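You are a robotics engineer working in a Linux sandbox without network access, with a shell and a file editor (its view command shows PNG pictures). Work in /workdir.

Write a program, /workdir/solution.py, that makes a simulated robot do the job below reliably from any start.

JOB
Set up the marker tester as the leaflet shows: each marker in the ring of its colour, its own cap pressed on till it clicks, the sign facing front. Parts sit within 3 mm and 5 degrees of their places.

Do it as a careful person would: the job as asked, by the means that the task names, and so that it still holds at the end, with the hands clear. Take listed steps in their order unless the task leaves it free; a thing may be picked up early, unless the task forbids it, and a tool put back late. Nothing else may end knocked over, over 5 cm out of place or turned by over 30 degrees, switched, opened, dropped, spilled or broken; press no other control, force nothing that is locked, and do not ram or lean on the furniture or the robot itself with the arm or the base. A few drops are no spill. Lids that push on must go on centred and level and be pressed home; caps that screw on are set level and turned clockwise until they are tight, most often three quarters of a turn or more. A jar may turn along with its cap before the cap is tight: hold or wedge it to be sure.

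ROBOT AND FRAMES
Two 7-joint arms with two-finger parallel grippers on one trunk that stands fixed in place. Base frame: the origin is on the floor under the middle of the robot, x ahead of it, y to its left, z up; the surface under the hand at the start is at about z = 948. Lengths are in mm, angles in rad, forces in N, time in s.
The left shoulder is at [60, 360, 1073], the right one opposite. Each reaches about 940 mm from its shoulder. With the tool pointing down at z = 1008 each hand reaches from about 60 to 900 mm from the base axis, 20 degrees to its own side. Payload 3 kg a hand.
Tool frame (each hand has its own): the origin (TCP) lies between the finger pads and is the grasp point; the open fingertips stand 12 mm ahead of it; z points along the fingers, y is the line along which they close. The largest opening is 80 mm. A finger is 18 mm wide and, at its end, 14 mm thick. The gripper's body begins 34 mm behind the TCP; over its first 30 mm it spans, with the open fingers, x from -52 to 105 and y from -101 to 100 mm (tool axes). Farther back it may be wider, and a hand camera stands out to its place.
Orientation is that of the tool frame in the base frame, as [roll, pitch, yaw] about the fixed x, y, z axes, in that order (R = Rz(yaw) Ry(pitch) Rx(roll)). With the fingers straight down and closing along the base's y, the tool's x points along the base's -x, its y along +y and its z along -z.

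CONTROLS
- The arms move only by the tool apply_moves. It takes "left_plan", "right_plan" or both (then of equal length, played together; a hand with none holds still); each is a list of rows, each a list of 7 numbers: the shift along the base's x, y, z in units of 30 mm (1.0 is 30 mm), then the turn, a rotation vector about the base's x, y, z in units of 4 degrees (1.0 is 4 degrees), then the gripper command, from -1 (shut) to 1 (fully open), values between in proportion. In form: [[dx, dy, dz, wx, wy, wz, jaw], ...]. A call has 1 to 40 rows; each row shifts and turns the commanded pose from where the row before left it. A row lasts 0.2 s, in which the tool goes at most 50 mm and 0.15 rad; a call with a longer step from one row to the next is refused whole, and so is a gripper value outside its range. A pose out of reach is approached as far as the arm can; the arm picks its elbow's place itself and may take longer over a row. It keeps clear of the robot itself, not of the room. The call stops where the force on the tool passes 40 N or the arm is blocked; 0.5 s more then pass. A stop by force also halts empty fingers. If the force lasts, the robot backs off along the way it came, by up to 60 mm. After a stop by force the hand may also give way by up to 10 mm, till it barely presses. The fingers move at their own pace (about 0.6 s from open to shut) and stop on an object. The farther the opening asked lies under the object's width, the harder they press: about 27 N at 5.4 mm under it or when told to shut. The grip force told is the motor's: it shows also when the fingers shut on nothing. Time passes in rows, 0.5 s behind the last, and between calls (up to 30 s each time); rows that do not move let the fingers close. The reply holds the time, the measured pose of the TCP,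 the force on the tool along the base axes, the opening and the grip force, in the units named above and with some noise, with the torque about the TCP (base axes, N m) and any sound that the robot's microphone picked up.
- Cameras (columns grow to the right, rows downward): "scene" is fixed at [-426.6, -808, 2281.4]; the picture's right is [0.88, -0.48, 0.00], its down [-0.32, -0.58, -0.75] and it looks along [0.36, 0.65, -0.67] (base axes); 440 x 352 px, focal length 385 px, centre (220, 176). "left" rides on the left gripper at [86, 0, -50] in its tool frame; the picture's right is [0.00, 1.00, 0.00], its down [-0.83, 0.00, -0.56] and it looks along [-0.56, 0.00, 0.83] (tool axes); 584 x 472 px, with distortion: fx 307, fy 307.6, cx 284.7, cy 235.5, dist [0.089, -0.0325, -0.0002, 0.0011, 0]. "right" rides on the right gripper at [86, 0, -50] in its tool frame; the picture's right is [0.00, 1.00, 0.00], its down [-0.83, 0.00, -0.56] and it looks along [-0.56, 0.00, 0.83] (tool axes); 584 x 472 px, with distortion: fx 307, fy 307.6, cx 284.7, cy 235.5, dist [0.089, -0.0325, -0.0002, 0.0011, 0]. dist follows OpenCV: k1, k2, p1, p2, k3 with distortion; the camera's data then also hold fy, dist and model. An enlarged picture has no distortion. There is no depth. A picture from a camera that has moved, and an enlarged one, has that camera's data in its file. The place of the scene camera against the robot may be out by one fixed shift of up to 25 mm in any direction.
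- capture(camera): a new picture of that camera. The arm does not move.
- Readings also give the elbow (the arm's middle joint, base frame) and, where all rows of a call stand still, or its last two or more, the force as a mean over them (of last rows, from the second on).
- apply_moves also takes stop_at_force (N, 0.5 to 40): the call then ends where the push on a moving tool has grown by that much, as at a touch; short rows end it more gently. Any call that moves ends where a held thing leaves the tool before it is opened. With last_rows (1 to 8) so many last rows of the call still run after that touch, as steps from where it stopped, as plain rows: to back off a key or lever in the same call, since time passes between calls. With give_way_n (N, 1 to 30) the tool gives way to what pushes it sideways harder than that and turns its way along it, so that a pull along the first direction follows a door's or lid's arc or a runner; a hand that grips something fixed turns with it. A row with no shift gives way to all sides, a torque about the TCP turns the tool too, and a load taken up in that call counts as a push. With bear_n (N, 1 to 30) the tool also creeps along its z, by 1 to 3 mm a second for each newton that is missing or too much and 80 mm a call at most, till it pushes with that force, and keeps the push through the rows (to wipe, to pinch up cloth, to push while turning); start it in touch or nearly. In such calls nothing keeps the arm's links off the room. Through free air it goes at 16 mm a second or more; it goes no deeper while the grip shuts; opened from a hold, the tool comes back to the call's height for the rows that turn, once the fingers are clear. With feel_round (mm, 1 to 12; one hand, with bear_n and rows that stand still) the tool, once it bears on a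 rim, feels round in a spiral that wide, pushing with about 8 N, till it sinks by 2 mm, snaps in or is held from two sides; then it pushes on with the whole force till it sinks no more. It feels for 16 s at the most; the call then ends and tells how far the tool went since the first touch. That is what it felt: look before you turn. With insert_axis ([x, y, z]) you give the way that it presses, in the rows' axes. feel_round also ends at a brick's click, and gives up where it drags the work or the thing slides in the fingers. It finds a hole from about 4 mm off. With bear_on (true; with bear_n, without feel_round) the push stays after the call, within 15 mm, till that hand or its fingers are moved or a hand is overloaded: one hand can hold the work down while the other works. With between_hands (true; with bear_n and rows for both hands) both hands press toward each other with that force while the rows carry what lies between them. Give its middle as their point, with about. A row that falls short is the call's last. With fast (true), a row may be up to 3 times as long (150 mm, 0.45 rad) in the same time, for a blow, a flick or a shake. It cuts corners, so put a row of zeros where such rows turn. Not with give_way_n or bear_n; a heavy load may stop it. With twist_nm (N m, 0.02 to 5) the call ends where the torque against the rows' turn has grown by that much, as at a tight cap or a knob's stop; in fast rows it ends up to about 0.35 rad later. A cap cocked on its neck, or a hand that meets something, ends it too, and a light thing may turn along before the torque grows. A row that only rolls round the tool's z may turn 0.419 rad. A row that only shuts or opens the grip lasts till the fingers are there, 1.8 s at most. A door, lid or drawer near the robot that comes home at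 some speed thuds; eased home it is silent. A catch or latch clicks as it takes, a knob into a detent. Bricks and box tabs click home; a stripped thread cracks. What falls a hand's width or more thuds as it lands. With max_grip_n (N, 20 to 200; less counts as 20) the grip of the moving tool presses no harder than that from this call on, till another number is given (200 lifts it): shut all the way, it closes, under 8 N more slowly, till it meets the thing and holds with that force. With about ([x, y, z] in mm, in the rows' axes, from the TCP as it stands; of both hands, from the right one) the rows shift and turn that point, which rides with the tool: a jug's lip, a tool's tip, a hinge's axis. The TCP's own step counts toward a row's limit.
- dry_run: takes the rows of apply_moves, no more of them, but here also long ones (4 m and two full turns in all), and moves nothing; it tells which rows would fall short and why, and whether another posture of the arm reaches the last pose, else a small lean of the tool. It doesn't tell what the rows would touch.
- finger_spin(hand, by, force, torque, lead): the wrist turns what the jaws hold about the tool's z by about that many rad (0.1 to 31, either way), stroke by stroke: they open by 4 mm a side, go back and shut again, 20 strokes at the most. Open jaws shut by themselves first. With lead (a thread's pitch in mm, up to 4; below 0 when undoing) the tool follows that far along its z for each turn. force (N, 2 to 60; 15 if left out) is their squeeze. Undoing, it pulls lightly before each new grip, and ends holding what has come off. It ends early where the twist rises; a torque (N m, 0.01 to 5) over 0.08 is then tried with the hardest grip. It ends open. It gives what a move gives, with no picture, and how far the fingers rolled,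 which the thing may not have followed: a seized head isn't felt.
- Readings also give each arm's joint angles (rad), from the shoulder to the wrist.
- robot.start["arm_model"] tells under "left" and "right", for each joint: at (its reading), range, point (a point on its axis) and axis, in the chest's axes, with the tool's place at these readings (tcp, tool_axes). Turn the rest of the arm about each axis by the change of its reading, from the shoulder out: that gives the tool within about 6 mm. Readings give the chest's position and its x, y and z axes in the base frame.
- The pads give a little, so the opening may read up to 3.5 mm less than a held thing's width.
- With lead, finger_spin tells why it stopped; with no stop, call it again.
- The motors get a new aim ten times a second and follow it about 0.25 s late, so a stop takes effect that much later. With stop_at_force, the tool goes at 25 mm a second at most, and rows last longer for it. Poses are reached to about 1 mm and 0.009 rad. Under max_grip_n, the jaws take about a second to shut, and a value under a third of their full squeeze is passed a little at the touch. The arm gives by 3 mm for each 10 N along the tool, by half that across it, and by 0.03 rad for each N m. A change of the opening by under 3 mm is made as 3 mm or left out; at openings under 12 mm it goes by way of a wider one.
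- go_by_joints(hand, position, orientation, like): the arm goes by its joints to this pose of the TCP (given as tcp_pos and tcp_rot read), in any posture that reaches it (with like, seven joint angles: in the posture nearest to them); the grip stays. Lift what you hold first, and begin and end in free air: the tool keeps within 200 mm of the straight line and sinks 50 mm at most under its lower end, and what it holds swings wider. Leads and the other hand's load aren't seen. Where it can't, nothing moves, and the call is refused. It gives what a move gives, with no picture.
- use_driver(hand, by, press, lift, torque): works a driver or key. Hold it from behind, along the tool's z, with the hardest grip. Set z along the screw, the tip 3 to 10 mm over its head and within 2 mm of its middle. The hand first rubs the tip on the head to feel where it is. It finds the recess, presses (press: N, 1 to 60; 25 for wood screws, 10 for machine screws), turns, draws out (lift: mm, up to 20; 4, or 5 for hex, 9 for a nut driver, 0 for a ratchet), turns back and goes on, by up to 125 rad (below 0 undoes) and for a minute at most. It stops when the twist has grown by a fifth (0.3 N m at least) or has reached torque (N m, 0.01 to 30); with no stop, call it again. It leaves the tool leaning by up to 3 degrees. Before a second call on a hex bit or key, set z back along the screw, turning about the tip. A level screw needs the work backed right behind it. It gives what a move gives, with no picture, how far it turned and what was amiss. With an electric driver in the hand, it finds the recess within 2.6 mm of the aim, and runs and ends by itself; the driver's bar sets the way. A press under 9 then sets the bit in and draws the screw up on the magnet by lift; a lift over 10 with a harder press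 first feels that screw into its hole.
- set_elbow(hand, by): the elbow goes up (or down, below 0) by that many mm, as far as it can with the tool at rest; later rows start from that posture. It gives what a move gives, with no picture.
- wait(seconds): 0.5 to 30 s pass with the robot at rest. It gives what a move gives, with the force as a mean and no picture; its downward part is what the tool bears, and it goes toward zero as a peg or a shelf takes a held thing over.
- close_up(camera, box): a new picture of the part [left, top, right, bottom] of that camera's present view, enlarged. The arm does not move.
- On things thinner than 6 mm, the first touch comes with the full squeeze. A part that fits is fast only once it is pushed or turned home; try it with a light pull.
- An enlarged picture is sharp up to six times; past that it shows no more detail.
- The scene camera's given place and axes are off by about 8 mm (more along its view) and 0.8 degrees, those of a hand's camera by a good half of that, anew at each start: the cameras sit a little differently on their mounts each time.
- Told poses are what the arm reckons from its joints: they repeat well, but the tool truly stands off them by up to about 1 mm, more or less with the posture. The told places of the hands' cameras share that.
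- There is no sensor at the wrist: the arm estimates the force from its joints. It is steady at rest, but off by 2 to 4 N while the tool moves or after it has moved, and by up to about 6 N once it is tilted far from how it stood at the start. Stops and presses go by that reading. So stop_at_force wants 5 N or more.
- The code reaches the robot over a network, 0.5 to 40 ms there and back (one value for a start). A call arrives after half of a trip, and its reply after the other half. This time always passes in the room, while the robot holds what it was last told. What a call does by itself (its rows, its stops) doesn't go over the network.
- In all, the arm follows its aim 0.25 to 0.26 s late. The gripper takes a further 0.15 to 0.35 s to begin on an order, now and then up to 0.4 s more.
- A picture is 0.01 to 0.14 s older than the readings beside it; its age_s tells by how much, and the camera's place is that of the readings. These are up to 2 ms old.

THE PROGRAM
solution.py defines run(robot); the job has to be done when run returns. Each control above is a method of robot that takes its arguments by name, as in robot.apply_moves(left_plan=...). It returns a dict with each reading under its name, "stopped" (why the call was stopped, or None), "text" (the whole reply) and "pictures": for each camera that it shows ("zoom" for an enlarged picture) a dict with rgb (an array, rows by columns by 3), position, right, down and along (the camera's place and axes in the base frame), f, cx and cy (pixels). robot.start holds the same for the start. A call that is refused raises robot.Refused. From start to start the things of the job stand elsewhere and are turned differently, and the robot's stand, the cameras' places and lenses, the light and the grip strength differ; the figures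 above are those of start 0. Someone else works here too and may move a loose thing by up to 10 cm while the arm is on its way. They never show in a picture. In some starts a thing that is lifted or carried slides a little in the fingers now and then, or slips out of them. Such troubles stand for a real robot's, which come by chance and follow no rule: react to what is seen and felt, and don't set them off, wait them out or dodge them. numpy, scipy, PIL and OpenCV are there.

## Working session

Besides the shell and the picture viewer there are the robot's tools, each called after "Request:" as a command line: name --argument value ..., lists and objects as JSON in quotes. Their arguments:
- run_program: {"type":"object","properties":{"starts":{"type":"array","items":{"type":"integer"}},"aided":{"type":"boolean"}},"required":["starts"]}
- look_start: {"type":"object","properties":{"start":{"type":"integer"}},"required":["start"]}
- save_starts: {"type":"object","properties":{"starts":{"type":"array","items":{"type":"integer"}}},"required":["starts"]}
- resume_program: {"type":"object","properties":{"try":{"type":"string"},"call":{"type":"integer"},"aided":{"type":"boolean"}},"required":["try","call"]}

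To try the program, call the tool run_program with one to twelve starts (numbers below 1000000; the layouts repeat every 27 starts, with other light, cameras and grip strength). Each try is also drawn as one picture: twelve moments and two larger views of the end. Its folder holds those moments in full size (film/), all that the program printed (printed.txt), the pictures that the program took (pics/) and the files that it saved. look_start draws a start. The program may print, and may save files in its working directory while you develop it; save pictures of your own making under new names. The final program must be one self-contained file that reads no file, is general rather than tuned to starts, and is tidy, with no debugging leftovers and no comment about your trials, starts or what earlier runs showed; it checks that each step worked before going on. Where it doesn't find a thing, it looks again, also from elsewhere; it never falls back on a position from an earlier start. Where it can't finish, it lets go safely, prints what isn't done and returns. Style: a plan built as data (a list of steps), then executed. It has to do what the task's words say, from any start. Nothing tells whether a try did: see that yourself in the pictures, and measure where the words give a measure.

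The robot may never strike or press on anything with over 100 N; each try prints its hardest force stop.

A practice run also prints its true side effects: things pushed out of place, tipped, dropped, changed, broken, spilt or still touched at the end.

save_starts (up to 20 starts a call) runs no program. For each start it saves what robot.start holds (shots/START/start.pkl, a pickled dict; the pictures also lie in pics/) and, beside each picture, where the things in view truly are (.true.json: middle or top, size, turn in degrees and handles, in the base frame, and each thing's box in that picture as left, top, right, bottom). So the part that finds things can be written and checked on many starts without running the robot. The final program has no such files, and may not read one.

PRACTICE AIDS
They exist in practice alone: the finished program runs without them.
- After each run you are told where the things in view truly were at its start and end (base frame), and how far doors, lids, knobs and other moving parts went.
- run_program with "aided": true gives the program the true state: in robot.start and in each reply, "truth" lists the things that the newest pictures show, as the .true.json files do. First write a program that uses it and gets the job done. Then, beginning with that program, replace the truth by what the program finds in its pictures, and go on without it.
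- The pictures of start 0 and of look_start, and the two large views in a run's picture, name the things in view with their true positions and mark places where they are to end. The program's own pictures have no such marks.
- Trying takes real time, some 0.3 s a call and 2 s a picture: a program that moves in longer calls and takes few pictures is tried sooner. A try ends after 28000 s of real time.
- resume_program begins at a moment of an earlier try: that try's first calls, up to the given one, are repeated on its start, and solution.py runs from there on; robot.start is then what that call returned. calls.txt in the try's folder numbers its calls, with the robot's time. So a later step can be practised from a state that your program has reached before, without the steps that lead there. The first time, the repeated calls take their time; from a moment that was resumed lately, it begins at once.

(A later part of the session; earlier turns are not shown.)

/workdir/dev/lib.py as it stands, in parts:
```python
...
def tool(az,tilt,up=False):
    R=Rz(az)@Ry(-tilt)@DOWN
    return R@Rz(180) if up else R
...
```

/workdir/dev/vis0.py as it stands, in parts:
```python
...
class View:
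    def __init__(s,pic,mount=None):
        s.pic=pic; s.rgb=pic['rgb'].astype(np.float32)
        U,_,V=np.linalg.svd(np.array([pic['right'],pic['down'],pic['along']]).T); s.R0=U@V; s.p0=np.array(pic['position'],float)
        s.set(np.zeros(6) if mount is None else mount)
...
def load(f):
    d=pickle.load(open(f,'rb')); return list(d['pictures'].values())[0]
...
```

View /workdir/pics/a.png

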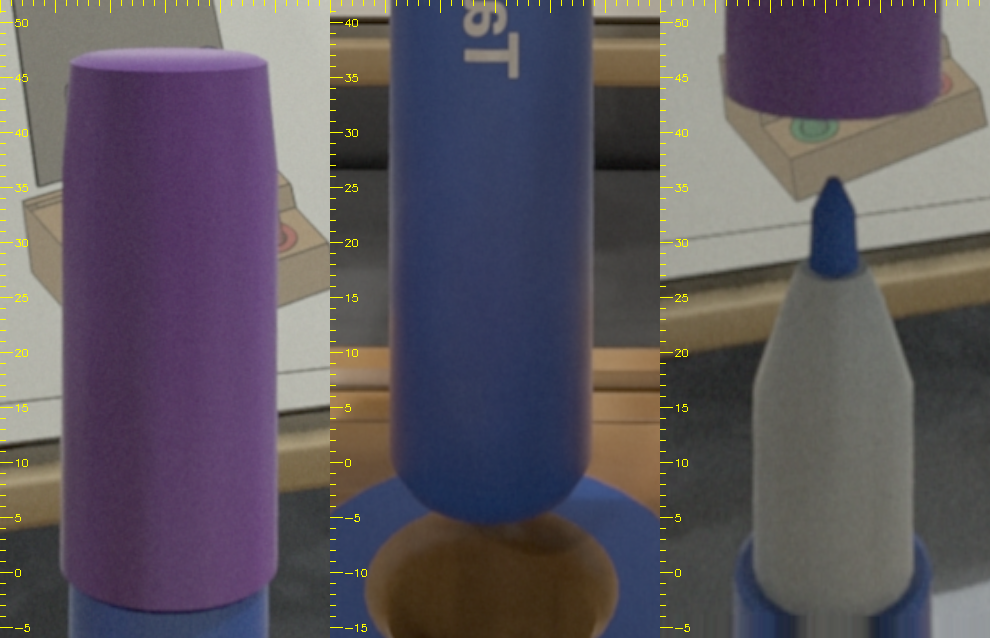

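```bash
cd /workdir; cat > dev/p1.py <<'EOF'
"""Sets up the marker tester in the leaflet's order: back row of markers, their caps, front row, their caps, sign.

Lengths are in mm and angles in degrees. Everything is found with the hand cameras, which are first calibrated on
the stand's rings. Grips and routes are chosen against a model of the hand and of what has been seen.
"""
import itertools
from dataclasses import dataclass

import cv2
import numpy as np
from scipy.ndimage import gaussian_filter1d
from scipy.optimize import least_squares
from scipy.spatial.transform import Rotation

# ---------------------------------------------------------------- geometry

UP = np.array([0.0, 0.0, 1.0])
DOWN = np.diag([-1.0, 1.0, -1.0])


class Trouble(Exception):
    """A check failed; the step has to be tried afresh."""


def unit(v):
    return v / np.maximum(np.linalg.norm(v, axis=-1, keepdims=True), 1e-9)


def dot(a, b):
    return np.sum(a * b, axis=-1)


def turn(vector):
    """Rotation matrices from rotation vectors."""
    return Rotation.from_rotvec(np.array(vector, float), degrees=True).as_matrix()


def about(axis, angle):
    """Rotation matrices about the x, y or z axis."""
    return turn(np.multiply.outer(angle, np.eye(3)["xyz".index(axis)]))


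def turn_vector(R):
    return Rotation.from_matrix(R).as_rotvec(degrees=True)


def swing(a, b):
    """The shortest rotation vector that takes direction a to direction b."""
    normal = np.cross(a, b) + [0.0, 1e-7, 0.0]
    return unit(normal) * np.degrees(np.arctan2(np.linalg.norm(normal, axis=-1), dot(a, b)))[..., None]


def heading(v):
    return np.degrees(np.arctan2(v[..., 1], v[..., 0]))


def wrap(angle):
    return (angle + 180) % 360 - 180


def pointing(azimuth, tilt):
    """The tool's orientation with the fingers tilted from straight down toward an azimuth, the camera below them."""
    return about("z", azimuth) @ about("y", -np.asarray(tilt, float)) @ DOWN


def grid(*axes):
    """All combinations of the given values, one to a row."""
    return np.stack(np.meshgrid(*axes, indexing="ij"), -1).reshape(-1, len(axes)).astype(float)


class Pose:
    """A rigid placement, or a batch of them."""

    def __init__(self, p=(0, 0, 0), R=np.eye(3)):
        self.p, self.R = np.asarray(p, float), np.asarray(R, float)

    def __matmul__(self, other):
        return Pose(self.p + np.einsum("...ij,...j->...i", self.R, other.p), self.R @ other.R)

    def __call__(self, points):
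        return np.asarray(points, float) @ self.R.T + self.p

    def __getitem__(self, index):
        return Pose(self.p[index], self.R[index])

    @property
    def axis(self):
        return self.R[..., 2]

    def inverse(self):
        back = np.swapaxes(self.R, -1, -2)
        return Pose(-np.einsum("...ij,...j->...i", back, self.p), back)

    def raised(self, by):
        return Pose(self.p + np.multiply.outer(by, UP), self.R)

    def nudged(self, change, pivot=(0, 0, 0)):
        """Shifted along and turned about its own axes, the turn being about a pivot."""
        R = turn(change[3:])
        return self @ Pose(change[:3] + pivot - R @ pivot, R)


def batch(poses):
    return Pose([pose.p for pose in poses], [pose.R for pose in poses])


def lathe(profile, sides=32):
    """Points on a body of revolution given as (height, radius) pairs."""
    angles = np.linspace(0, 2 * np.pi, sides, endpoint=False)
    return np.array([(r * np.cos(a), r * np.sin(a), h) for h, r in profile for a in angles])


def block(xs, ys, zs, spacing):
    """Points on the top and the sides of a box."""
    points = grid(*(np.linspace(lo, hi, int(np.ceil((hi - lo) / spacing)) + 1) for lo, hi in (xs, ys, zs)))
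    return points[np.isin(points[:, 0], xs) | np.isin(points[:, 1], ys) | (points[:, 2] == zs[1])]


# ---------------------------------------------------------------- the kit's shapes
# The kit's frame lies under the middle of the stand, on the board; x points to its back, y to the left.

TABLE_HEIGHT, BOARD_THICKNESS = 948.0, 11.0
BOARD = ((-171, 139), (-310, 310), (-BOARD_THICKNESS, 0))
TIERS = [((-58, -10), (-85, 85), (0, 35)), ((-10, 58), (-85, 85), (0, 55))]
RACK = ((-117, 74), (148, 260), (0, 24))
NEST = ((-68, 68), (-96, 96), (0, 7))
HOLDER = ((-40, 68), (-292, -268), (0, 24))
PEGS = grid((-91, -21, 49), (-215, -155), (0,))
RINGS = np.array([(x, y, z) for x, z in ((13, 55), (-33, 35)) for y in (52, 0, -52)], float)
ROWS = (range(0, 3), range(3, 6))
RING_OUTSIDE, RING_INSIDE, HOLE_DEPTH = 18.4, 11.1, 27.5
SLOT_FLOOR, SLOT_DEPTH = np.array([49.0, 0.0, 35.0]), 20.0
BARREL_LENGTH, MARKER_LENGTH, CAP_LENGTH = 92.0, 127.0, 46.4
SIGN_HALF_WIDTH, SIGN_HEIGHT = 77.0, 175.0

FIXTURES = np.vstack(
    [block(*box, 7) for box in TIERS] + [block(*box, 10) for box in (RACK, NEST, HOLDER)]
    + [peg + lathe([(7, 6.1), (13, 6.1), (14.3, 4)], 12) for peg in PEGS]
    + [grid((137,), range(-170, 291, 12), (30, 55, 78))]
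    + [grid((150 + 0.72 * rise,), range(-170, 291, 20), (80 + rise,)) for rise in range(0, 270, 20)])


@dataclass(frozen=True, eq=False)
class Shape:
    """A part's form. Its z runs up from the end that goes in first; the sign's print faces its -x."""
    name: str
    length: float          # of the coloured body
    width: float           # between the fingers
    outline: np.ndarray    # corners of the coloured body
    surface: np.ndarray    # points on the whole part
    core: tuple            # the whole part as a rounded box: middle, half sizes, radius


MARKER = Shape("marker", BARREL_LENGTH, 18.0, lathe([(0, 8), (1, 9), (91.3, 9), (92, 8.4)]),
               lathe([(h, 9) for h in np.linspace(0, 92, 12)] + [(100, 7.3), (108, 7.3), (119, 3.3), (127, 1)], 10),
               ((0, 0, 63.5), (0, 0, 58), 9.0))
CAP = Shape("cap", CAP_LENGTH, 19.5, lathe([(0, 9.75), (35, 9.75), (46.4, 8.95)]),
            lathe([(h, 9.75) for h in np.linspace(0, 46.4, 8)] + [(46.4, 4)], 14),
            ((0, 0, 23.2), (0, 0, 17), 10.0))
SIGN = Shape("sign", SIGN_HEIGHT, 3.0, grid((-1.5, 1.5), (-SIGN_HALF_WIDTH, SIGN_HALF_WIDTH), (0, SIGN_HEIGHT)),
             grid((0,), np.linspace(-SIGN_HALF_WIDTH, SIGN_HALF_WIDTH, 21), np.linspace(0, SIGN_HEIGHT, 23)),
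             ((0, 0, SIGN_HEIGHT / 2), (1.5, SIGN_HALF_WIDTH, SIGN_HEIGHT / 2), 0.0))


@dataclass(eq=False)
class Part:
    shape: Shape
    colour: str = None
    ring: int = None
    pose: Pose = None      # None while its place is not known
    ends_known: bool = False
    done: bool = False

    def __str__(self):
        return " ".join(filter(None, (self.colour, self.shape.name)))

    @property
    def middle(self):
        return self.pose((0, 0, self.shape.length / 2))

    @property
    def upright(self):
        return abs(self.pose.axis[2]) > 0.7

    @property
    def bodies(self):
        return [(self.shape.outline, self.colour)]


def end_for_end(pose, shape):
    return pose @ Pose((0, 0, shape.length), about("x", 180))


def inside(box, points, margin=0.0):
    (x0, x1), (y0, y1), _ = box
    x, y = points[..., 0], points[..., 1]
    return (x > x0 - margin) & (x < x1 + margin) & (y > y0 - margin) & (y < y1 + margin)


def support_height(points):
    """The height of what lies under points of the kit's frame."""
    height = np.full(points.shape[:-1], -BOARD_THICKNESS)
    for box in (BOARD, RACK, *TIERS):
        height[inside(box, points)] = box[2][1]
    return height


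# ---------------------------------------------------------------- vision

BOARD_RGB = np.array([130.0, 112.0, 79.0])
HUES = {"red": (1, 16, 0.45), "orange": (26, 9, 0.68), "green": (120, 45, 0.24),
        "blue": (225, 26, 0.24), "purple": (293, 38, 0.22)}    # middle, half range, least saturation
COLOURS = (*HUES, "black")


def ramp(value, middle, width):
    return np.clip(0.5 + (value - middle) / width, 0, 1)


class View:
    """A picture with its camera's corrected pose and colour balance."""

    def __init__(self, picture, mount=np.zeros(6), gain=1.0):
        left, _, right = np.linalg.svd(np.array([picture[k] for k in ("right", "down", "along")]).T)
        self.picture = picture
        self.told = Pose(picture["position"], left @ right)
        self.camera = self.told.nudged(mount)
        self.rgb = cv2.GaussianBlur(np.float32(picture["rgb"] * gain), (0, 0), 0.6)
        self.maps = {}

    def project(self, points, camera=None):
        lens, local = self.picture, (camera or self.camera).inverse()(points)
        x, y = (local[..., i] / np.maximum(local[..., 2], 1.0) for i in (0, 1))
        if "dist" in lens:
            k1, k2, p1, p2, k3 = lens["dist"]
            rr = np.minimum(x * x + y * y, 2.0)
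            bulge = 1 + rr * (k1 + rr * (k2 + rr * k3))
            x, y = (x * bulge + 2 * p1 * x * y + p2 * (rr + 2 * x * x),
                    y * bulge + 2 * p2 * x * y + p1 * (rr + 2 * y * y))
        return np.stack([lens["f"] * x + lens["cx"], lens.get("fy", lens["f"]) * y + lens["cy"]], -1)

    def scale(self, points):
        """Pixels per mm at these points."""
        return self.picture["f"] / np.maximum(dot(points - self.camera.p, self.camera.axis), 1.0)

    def shows(self, pixels, border=2):
        return np.all((pixels >= border) & (pixels <= np.array(self.rgb.shape[1::-1]) - 1 - border), axis=-1)

    @staticmethod
    def read(image, pixels):
        """The image's values at these pixels; zero outside it."""
        flat = np.float32(pixels).reshape(-1, 2)
        rows = np.resize(flat, (len(flat) // 1000 + 1, 1000, 2))
        values = cv2.remap(image, rows, None, cv2.INTER_LINEAR).reshape(-1, *image.shape[2:])
        return values[:len(flat)].reshape(*pixels.shape[:-1], *image.shape[2:])

    def likeness(self, colour):
        """For each pixel, from 0 to 1, how well it shows this colour."""
        if colour not in self.maps:
            hue, saturation, value = cv2.split(cv2.cvtColor(self.rgb / 255, cv2.COLOR_RGB2HSV))
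            value, chroma = value * 255, value * saturation * 255
            if colour == "black":
                like = ramp(-value, -54, 20) * ramp(-chroma, -22, 10)
            elif colour == "white":
                like = ramp(value, 65, 20) * ramp(-saturation, -0.25, 0.1)
            else:
                middle, spread, least = HUES[colour]
                like = ramp(-abs(wrap(hue - middle)), -spread, 6) * ramp(saturation, least, 0.12)
                like *= ramp(value, 62, 30) if colour == "orange" else ramp(chroma, 11, 6)
            self.maps[colour] = np.float32(like)
        return self.maps[colour]

    def share(self, colour, points):
        return self.read(self.likeness(colour), self.project(points))


def silhouette(view, corners, pose, count):
    """Evenly spread points of a convex body that lie on its outline in the view, with their outward normals there."""
    pixels = view.project(pose(corners))
    ring = cv2.convexHull(np.float32(pixels), returnPoints=False)[:, 0]
    ring = np.append(ring, ring[0])
    edges = np.diff(pixels[ring], axis=0)
    along = np.append(0, np.cumsum(np.linalg.norm(edges, axis=1)))
    at = (np.arange(count) + 0.5) / count * along[-1]
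    edge = np.clip(np.searchsorted(along, at) - 1, 0, len(edges) - 1)
    points = np.stack([np.interp(at, along, corners[ring, i]) for i in range(3)], 1)
    normals = unit(edges[edge, ::-1] * (1, -1))
    return points, normals * np.sign(dot(normals, view.project(pose(points)) - pixels.mean(0)))[:, None]


def find_edges(view, points, normals, colour, reach):
    """Looks up to `reach` mm along the normals for the body's edge. Gives the pixels found and which are trustworthy."""
    scale = np.median(view.scale(points))
    half = int(2 * max(reach * scale, 1.5)) + 6
    steps = 0.5 * np.arange(-half, half + 1)
    start = view.project(points)
    lines = start[:, None] + normals[:, None] * steps[:, None]
    if colour and reach > 1:
        strength = -60 * gaussian_filter1d(view.read(view.likeness(colour), lines), 2.5, axis=1, order=1)
    else:
        strength = np.linalg.norm(gaussian_filter1d(view.read(view.rgb, lines), 2, axis=1, order=1), axis=2)
    peak = 4 + (strength * (1 - 0.3 * (steps / steps[-1]) ** 2))[:, 4:-4].argmax(1)
    before, best, after = (strength[np.arange(len(points)), peak + i] for i in (-1, 0, 1))
    offset = steps[peak] + 0.25 * (before - after) / np.minimum(before - 2 * best + after, -1e-6)
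    good = (best >= np.maximum(before, after)) & (best > 1.2) & view.shows(lines[:, [0, -1]], 0).all(1)
    found = start + normals * np.where(good, offset, 0)[:, None]
    if colour:
        within = found[:, None] - normals[:, None] * (1.5 + scale * np.array([[0.7], [1.5], [2.5]]))
        good &= view.read(view.likeness(colour), within).mean(1) > 0.35
    return found, good


@dataclass
class Fit:
    pose: Pose
    quality: float    # the share of the outline in view that has an edge where the pose puts it
    misfit: float


def fit(views, bodies, guess, spread, reaches=(5, 2.5, 1.2, 0.7), usable=None, start=None):
    """Moves a set of convex bodies (corners, colour) until their outlines lie on the edges in the pictures.

    `spread` tells how far the pose may be from the guess, along and about its own axes, and `usable` picks
    the points of the outline that nothing hides.
    """
    pivot = np.vstack([corners for corners, _ in bodies]).mean(0)
    change = np.zeros(6) if start is None else start
    for reach in reaches:
        pose, seen, total = guess.nudged(change, pivot), [], 0
        for view, (corners, colour) in itertools.product(views, bodies):
            points, normals = silhouette(view, corners, pose, max(48, 140 // len(bodies)))
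            placed = pose(points)
            keep = view.shows(view.project(placed), 6) & (usable(view, placed) if usable else True)
            if keep.any():
                found, good = find_edges(view, placed[keep], normals[keep], colour, reach)
                weights = normals[keep] / view.scale(placed[keep])[:, None]
                seen.append((view, points[keep][good], found[good], weights[good]))
                total += keep.sum()
        if sum(len(points) for _, points, _, _ in seen) < 12:
            return Fit(guess, 0.0, 1.0)

        def gaps(trial):
            moved = guess.nudged(trial, pivot)
            return np.concatenate([dot(view.project(moved(points)) - found, weights)
                                   for view, points, found, weights in seen])

        def residuals(trial):
            gap = gaps(trial) / (0.25 * reach)
            return np.append(0.5 * np.sign(gap) * np.sqrt(np.log1p(gap * gap)), trial / spread)

        change = least_squares(residuals, change, method="lm", diff_step=None, max_nfev=120).x
    gap = abs(gaps(change))
    return Fit(guess.nudged(change, pivot), np.sum(gap < 0.5) / total,
               1 - np.sum(np.exp(-(gap / 0.3) ** 2)) / total)


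def ring_band(radius, centre=(0, 0, 0)):
    return lathe([(0, radius)], 16) + centre


def search_stand(view):
    """The stand's rough pose in a wide picture, from its pattern of six rings, or None."""
    step = 2.0
    xs, ys = np.arange(380, 940, step), np.arange(-560, 600, step)
    marked = np.maximum.reduce([view.likeness(colour) for colour in COLOURS])
    radius = step * np.hypot(*np.mgrid[-13:14, -13:14])
    band = np.float32((radius > RING_INSIDE + 1) & (radius < RING_OUTSIDE - 1))
    around = np.float32((radius > RING_OUTSIDE + 2) & (radius < RING_OUTSIDE + 7))
    level, ringness = TABLE_HEIGHT + BOARD_THICKNESS, {}
    for z in set(RINGS[:, 2]):
        plan = view.read(marked, view.project(grid(xs, ys, (level + z,)))).reshape(len(xs), len(ys))
        ringness[z] = cv2.filter2D(plan, -1, band / band.sum() - around / around.sum())
    best, pose = 0.42, None
    for yaw in range(-60, 61, 3):
        offsets = np.rint(RINGS @ about("z", yaw).T / step).astype(int)
        score = np.mean([np.roll(ringness[ring[2]], -offset[:2], (0, 1)) for ring, offset in zip(RINGS, offsets)], 0)
        i, j = np.unravel_index(score.argmax(), score.shape)
        if score[i, j] > best:
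            best, pose = score[i, j], Pose((xs[i], ys[j], level), about("z", yaw))
    return pose


def read_ring_colours(view, kit):
    """Gives each ring the colour that it shows, each colour once."""
    shares = [{colour: view.share(colour, kit(ring_band(14.7, ring))).mean() for colour in COLOURS} for ring in RINGS]
    return max(itertools.permutations(COLOURS), key=lambda order: sum(s[c] for s, c in zip(shares, order)))


def search_rod(views, part, kit, others):
    """Rough poses of a marker or cap, the likeliest first. `others` are things of its colour that are accounted for."""
    shape, maps = part.shape, []
    radius, half = shape.width / 2, shape.length / 2
    for view in views:
        like = view.likeness(part.colour).copy()
        for corners in others:
            if np.all(view.scale(corners) < 30):
                cv2.fillConvexPoly(like, cv2.convexHull(np.int32(view.project(corners))), 0.15)
        maps.append(like)
    spots = grid(np.arange(-290, 150, 3), np.arange(-420, 420, 3), (0,))
    floor = support_height(spots)
    options = [(floor + radius, [about("z", yaw) @ about("y", 90) for yaw in range(0, 180, 12)]),
               (np.where(inside(RACK, spots) & (shape is MARKER), 0, floor) + half, [np.eye(3)])]
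    found = []
    for height, turns in options:
        middles = kit(spots + np.outer(height, UP))
        lit = np.min([view.read(cv2.blur(like, (7, 7)), view.project(middles)) for view, like in zip(views, maps)], 0)
        middles = middles[np.argsort(-lit)[:min(1500, np.sum(lit > 0.25))]]
        for R in turns if len(middles) else ():
            axis, score = R[:, 2], 0
            for view, like in zip(views, maps):
                ray = unit(middles - view.camera.p)
                across = np.cross(ray, axis)
                sine = np.maximum(np.linalg.norm(across, axis=1, keepdims=True), 0.3)
                beyond = half + (radius * abs(dot(ray, axis))[:, None] + 4) / sine

                def mean_at(places):
                    return np.mean([view.read(like, view.project(middles + s * axis + t * unit(across)))
                                    for s, t in places], 0)

                lengthwise = half * np.linspace(-0.85, 0.85, 5)
                score += (mean_at(itertools.product(lengthwise, (-0.6 * radius, 0, 0.6 * radius)))
                          - 0.6 * mean_at(itertools.product(lengthwise, (-radius - 4, radius + 4)))
                          - 0.3 * mean_at([(-beyond, 0), (beyond, 0)])) / len(views)
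            found.append((score.max(), Pose(middles[score.argmax()] - half * axis, R)))
    return [pose for score, pose in sorted(found, key=lambda item: -item[0])[:3] if score > 0.3]


def tip_is_up(views, pose):
    """Whether a marker's white neck is at the end where this pose has it."""
    neck = lathe([(h, 3) for h in (98, 103, 108)], 6)
    white = [sum(view.share("white", side(neck)).mean() for view in views) for side in (pose, end_for_end(pose, MARKER))]
    return white[0] >= white[1]


def mouth_evidence(views, part):
    """Above zero where the cap's mouth is at the end where its pose has it; a size of one or more is a clear sign.

    A mouth is darker than its rim, and the closed end tapers.
    """
    sides = (part.pose, end_for_end(part.pose, CAP))
    fits = [fit(views, part.bodies, side, np.array([1, 1, 1, 2, 2, 0.01]), (0.7, 0.7)) for side in sides]
    evidence = (fits[1].misfit - fits[0].misfit) / 0.06
    for view, (sign, side) in itertools.product(views, zip((1, -1), sides)):
        facing = dot(unit(side.p - view.camera.p), side.axis)
        if facing > 0.35 and view.shows(view.project(side.p), 20):
            bore, rim = (view.read(view.rgb, view.project(side(lathe(rings, 24)))).sum(1)
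                         for rings in ([(0, 2), (0, 4), (0, 6)], [(0, 8.4)]))
            darkness = 1 - np.percentile(bore, 30) / np.median(rim)
            evidence += sign * facing * np.clip((darkness - 0.14) / 0.08, -1.5, 1.5)
    return evidence
EOF
cat > dev/p2.py <<'EOF'


# ---------------------------------------------------------------- arms

UPPER_ARM, FOREARM, FOREARM_KINK, WRIST_BACK, WRIST_ASIDE = 326.6, 392.8, 0.21, 207.0, 88.0
PAD_MIDDLE = 3.0
HAND_BOXES = [(Pose((-39.5, 0, -65.5)), (13.5, 22, 20.5)),             # behind the palm
              (Pose((96, 0, -68), about("y", -34)), (15, 15, 15)),     # camera
              (Pose((56, 0, -85), about("y", -25)), (34, 6, 6))]       # its stalk
HAND_CORNERS = np.vstack([grid((-20, 20), (-101, 101), (-34,)), grid((-31, 31), (-101, 101), (-95, -150)),
                          lathe([(-100, 45), (-290, 45)], 12)]
                         + [at(grid(*[(-h, h) for h in half])) for at, half in HAND_BOXES])
FAR = 30.0    # a clearance beyond which nothing is gained


def box_distance(*beyond):
    """The distance from a box, given how far a point lies beyond each pair of its faces."""
    return np.sqrt(sum(np.maximum(b, 0) ** 2 for b in beyond)) + np.minimum(np.maximum.reduce(beyond), 0)


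def hand_distance(points, opening):
    """The distance of points of the tool's frame from the fingers, the palm, the camera and the wrist."""
    x, y, z = abs(points[:, 0]), abs(points[:, 1]), points[:, 2]
    out = y - opening / 2
    parts = [box_distance(x - np.where(z < -7, 10.5, 9), np.maximum(-out, out - 14.5 - np.clip(12 - z, 0, 34) / 3),
                          abs(z + 11) - 23),
             box_distance(x - np.clip(20 - (z + 34) / 5.5, 20, 31), y - 101, abs(z + 92) - 58),
             box_distance(np.hypot(x, y) - 45, abs(z + 195) - 95)]
    parts += [box_distance(*(abs(at.inverse()(points)) - half).T) for at, half in HAND_BOXES]
    return np.minimum.reduce(parts)


def segment_distance(points, a, b):
    """The least distance of the points from each of the segments a-b."""
    line, offset = (b - a)[:, None], points - a[:, None]
    share = np.clip(dot(offset, line) / dot(line, line), 0, 1)
    return np.linalg.norm(offset - share[..., None] * line, axis=2).min(1)


class Hand:
    """One arm with its gripper and camera."""

    def __init__(self, robot, side):
        self.robot, self.side = robot, side
        self.outward = 1 if side == "left" else -1
        self.reply = start = robot.start
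        self.shoulder = np.add(start["chest position"], np.array(start["arm_model"][side]["point"][0]) @ start["chest axes"])
        self.aim = self.pose
        self.opening = 80.0
        self.held = None          # the part in the fingers
        self.hold = None          # its pose in the tool's frame
        self.mount, self.gain = np.zeros(6), 1.0
        self.lens = View(start["pictures"][side])
        self.eye = self.pose.inverse() @ self.lens.told

    def reading(self, name):
        return self.reply[f"{self.side}_{name}"]

    @property
    def pose(self):
        return Pose(self.reading("tcp_pos"), Rotation.from_euler("xyz", self.reading("tcp_rot")).as_matrix())

    def azimuth_to(self, point):
        return heading(point - self.shoulder)

    # -- the arm as a model

    def posture(self, tools):
        """For tool poses, with the elbow up: the elbow, the wrist, the way from it to the tool's axis, the wrist's bend."""
        hub = wrist = tools.p - WRIST_BACK * tools.axis
        for _ in range(4):
            line = unit(wrist - self.shoulder)
            upward = unit(UP - line * line[..., 2:])
            span = np.clip(np.linalg.norm(wrist - self.shoulder, axis=-1, keepdims=True), 150, UPPER_ARM + FOREARM - 1)
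            dip = np.arccos((FOREARM ** 2 + span ** 2 - UPPER_ARM ** 2) / (2 * FOREARM * span))
            forearm = line * np.cos(dip + FOREARM_KINK) - upward * np.sin(dip + FOREARM_KINK)
            ahead = unit(forearm - tools.axis * dot(forearm, tools.axis)[..., None])
            wrist = hub - WRIST_ASIDE * ahead
        elbow = wrist - FOREARM * (line * np.cos(dip) - upward * np.sin(dip))
        return elbow, wrist, ahead, np.degrees(np.arccos(np.clip(dot(forearm, tools.axis), -1, 1)))

    def roll(self, tools):
        """The last joint's angle for tool poses, counted outward from the robot's middle."""
        ahead = self.posture(tools)[2]
        angle = np.degrees(np.arctan2(dot(ahead, tools.R[..., 1]), -dot(ahead, tools.R[..., 0])))
        return wrap(-self.outward * angle + 45) - 45

    def ease(self, tools):
        """How well tool poses are within the arm's range: mm of reach to spare, less near the joints' ends."""
        _, wrist, _, bend = self.posture(tools)
        spare = UPPER_ARM + FOREARM - np.linalg.norm(wrist - self.shoulder, axis=-1)
        roll = self.roll(tools)
        return np.minimum.reduce([spare, 108 - roll, roll + 198, 168 - bend, 1.5 * (bend - 4)])

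    def clearance(self, tools, cloud, floor, opening, load=None):
        """The least distance of the hand, the forearm and a load (shape, hold) from the points and the floor."""
        opening = np.broadcast_to(opening, len(tools.p))
        least = np.full(len(tools.p), FAR)
        tall = cloud[cloud[:, 2] > floor + 50][::2]
        for first in range(0, len(least), 100):
            rows = slice(first, first + 100)
            some = tools[rows]
            local = np.float32(cloud) @ np.float32(some.R) - np.float32(some.p[:, None] @ some.R)
            near = (local[..., 2] < 12 + FAR) & (abs(local[..., 1]) < 101 + FAR) & (abs(local[..., 0] - 30) < 90 + FAR)
            pose_index = np.nonzero(near)[0]
            np.minimum.at(least[rows], pose_index, hand_distance(local[near], opening[rows][pose_index]))
            if load:
                middle, half, radius = load[0].core
                beyond = abs(load[1].inverse()(local) - middle) - half
                least[rows] = np.minimum(least[rows], box_distance(*np.moveaxis(beyond, -1, 0)).min(1) - radius)
            elbow, wrist, ahead, _ = self.posture(some)
            inward = self.outward * np.cross(some.axis, ahead)
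            for a, b, radius in ((wrist, wrist + 78 * inward, 54), (wrist, wrist + 80 * ahead, 48), (elbow, wrist, 58)):
                lowest = np.minimum(a[:, 2], b[:, 2]) - floor
                least[rows] = np.minimum(least[rows], np.minimum(segment_distance(tall, a, b), lowest) - radius)
        lowest = tools.p[:, 2] + (tools.R[:, 2] @ HAND_CORNERS.T).min(1)
        return np.minimum(least, lowest - floor)

    def between(self, a, b, step, angle_step):
        """Poses from a to b; the hand rolls the way that its last joint allows."""
        tilts, yaws = [], []
        for pose in (a, b):
            tilts.append(swing(-UP, pose.axis))
            yaw = heading(-(turn(-tilts[-1]) @ pose.R)[:, 0])
            near = self.azimuth_to(pose.p) + self.outward * self.roll(pose)
            yaws.append(near + wrap(yaw - near))
        angle = np.linalg.norm(tilts[1] - tilts[0]) + abs(yaws[1] - yaws[0])
        count = int(max(1, np.ceil(np.linalg.norm(b.p - a.p) / step), np.ceil(angle / angle_step)))
        return [Pose(a.p + s * (b.p - a.p), turn(tilts[0] + s * (tilts[1] - tilts[0]))
                     @ about("z", yaws[0] + s * (yaws[1] - yaws[0])) @ DOWN) for s in np.arange(1, count + 1) / count]

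    def along(self, start, stops, step, angle_step):
        return [pose for a, b in zip([start, *stops], stops) for pose in self.between(a, b, step, angle_step)]

    # -- moving

    def rows(self, poses):
        jaw = float(np.clip(self.opening / 40 - 1, -1, 1))
        return [[*map(float, (b.p - a.p) / 30), *map(float, turn_vector(b.R @ a.R.T) / 4), jaw]
                for a, b in zip([self.aim, *poses], poses)]

    def can_follow(self, stops):
        rows = self.rows(self.along(self.aim, stops, 200, 40))[:40]
        return "fall short" not in self.robot.dry_run(**{f"{self.side}_plan": rows})["text"]

    def play(self, poses, **options):
        """Runs through the poses, a row for each. Tells whether the way was cut short."""
        for first in range(0, len(poses), 40):
            some = poses[first:first + 40]
            self.reply = self.robot.apply_moves(**{f"{self.side}_plan": self.rows(some)}, **options)
            self.aim = some[-1]
            astray = np.linalg.norm(self.pose.p - self.aim.p) > 4 or np.linalg.norm(turn_vector(self.pose.R @ self.aim.R.T)) > 3
            if self.reply["stopped"] or astray or "bear_n" in options:
                self.aim = Pose(self.pose.p, self.pose.R if astray and len(some) > 1 and not options else self.aim.R)
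            if self.held and self.reading("opening") < 0.5 * self.held.shape.width:
                part, self.held = self.held, None
                part.pose = None
                raise Trouble(f"the {part} slipped out of the fingers")
            if self.reply["stopped"]:
                return True
        return False

    def follow(self, stops):
        """Goes through free air by way of these poses and comes to rest."""
        step, angle_step = (25, 5) if self.held else (42, 7)
        if self.play(self.along(self.aim, stops, step, angle_step) + [stops[-1]]):
            raise Trouble(f"the {self.side} hand was stopped on its way: {self.reply['stopped']}")
        if np.linalg.norm(self.pose.p - stops[-1].p) > 6:
            raise Trouble(f"the {self.side} hand did not get where it was sent")

    def feel(self, goal, force):
        """Creeps toward the goal. Tells whether it touched something."""
        return self.play(self.between(self.aim, goal, 4, 3), stop_at_force=force)

    def open(self, width):
        self.held = None
        if width != self.opening:
            self.opening = width
            self.play([self.aim])

    def grip(self, part, width):
        """Shuts the fingers on a part that should be about this wide."""
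        self.opening = 0.0
        self.play([self.aim])
        if not min(width - 4, part.shape.width - 2.5) < self.reading("opening") < width + 4:
            raise Trouble(f"the fingers shut to {self.reading('opening')} mm on the {part}")
        self.held, self.hold = part, self.pose.inverse() @ part.pose

    # -- looking

    def picture(self, points=None):
        """A wide picture, or one enlarged on these points. The view also holds the tool's pose at that moment."""
        box = None
        if points is not None:
            pixels = self.lens.project(points, (self.pose @ self.eye).nudged(self.mount))
            size = np.array(self.lens.rgb.shape[1::-1]) - 1
            half = size / 2 * np.clip(np.max(np.ptp(pixels, axis=0) / size) * 1.1, 1 / 6, 1)
            middle = np.clip((pixels.min(0) + pixels.max(0)) / 2, half, size - half)
            if half[0] < 0.42 * size[0]:
                box = [int(round(v)) for v in (*(middle - half), *(middle + half))]
        if box:
            picture = self.robot.close_up(camera=self.side, box=box)["pictures"]["zoom"]
        else:
            picture = self.robot.capture(camera=self.side)["pictures"][self.side]
        view = View(picture, self.mount, self.gain)
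        view.tool, view.opening = view.told @ self.eye.inverse(), self.reading("opening")
        return view

    def viewpoint(self, target, azimuth, slant, distance, tilt):
        """The tool pose whose camera sees the target along a ray `slant` off the vertical."""
        R = pointing(azimuth, tilt)
        return Pose(target - distance * pointing(azimuth, slant)[:, 2] - R @ self.eye.p, R)


def past_fingers(view, points):
    """Which points the view's own fingers don't hide or crowd."""
    ends, eye = view.tool.inverse()(points), view.tool.inverse()(view.camera.p)
    hidden = np.zeros(len(points), bool)
    for x in (11, 0, -11):
        share = np.clip((eye[0] - x) / np.maximum(eye[0] - ends[:, 0], 1e-3), 0, 1.1)
        _, y, z = (eye + share[:, None] * (ends - eye)).T
        out = abs(y) - view.opening / 2
        hidden |= (share < 1.1) & (z < 14.5) & (out > -2.5) & (out < 30)
    return ~hidden
EOF
```

```text
(no output)
```

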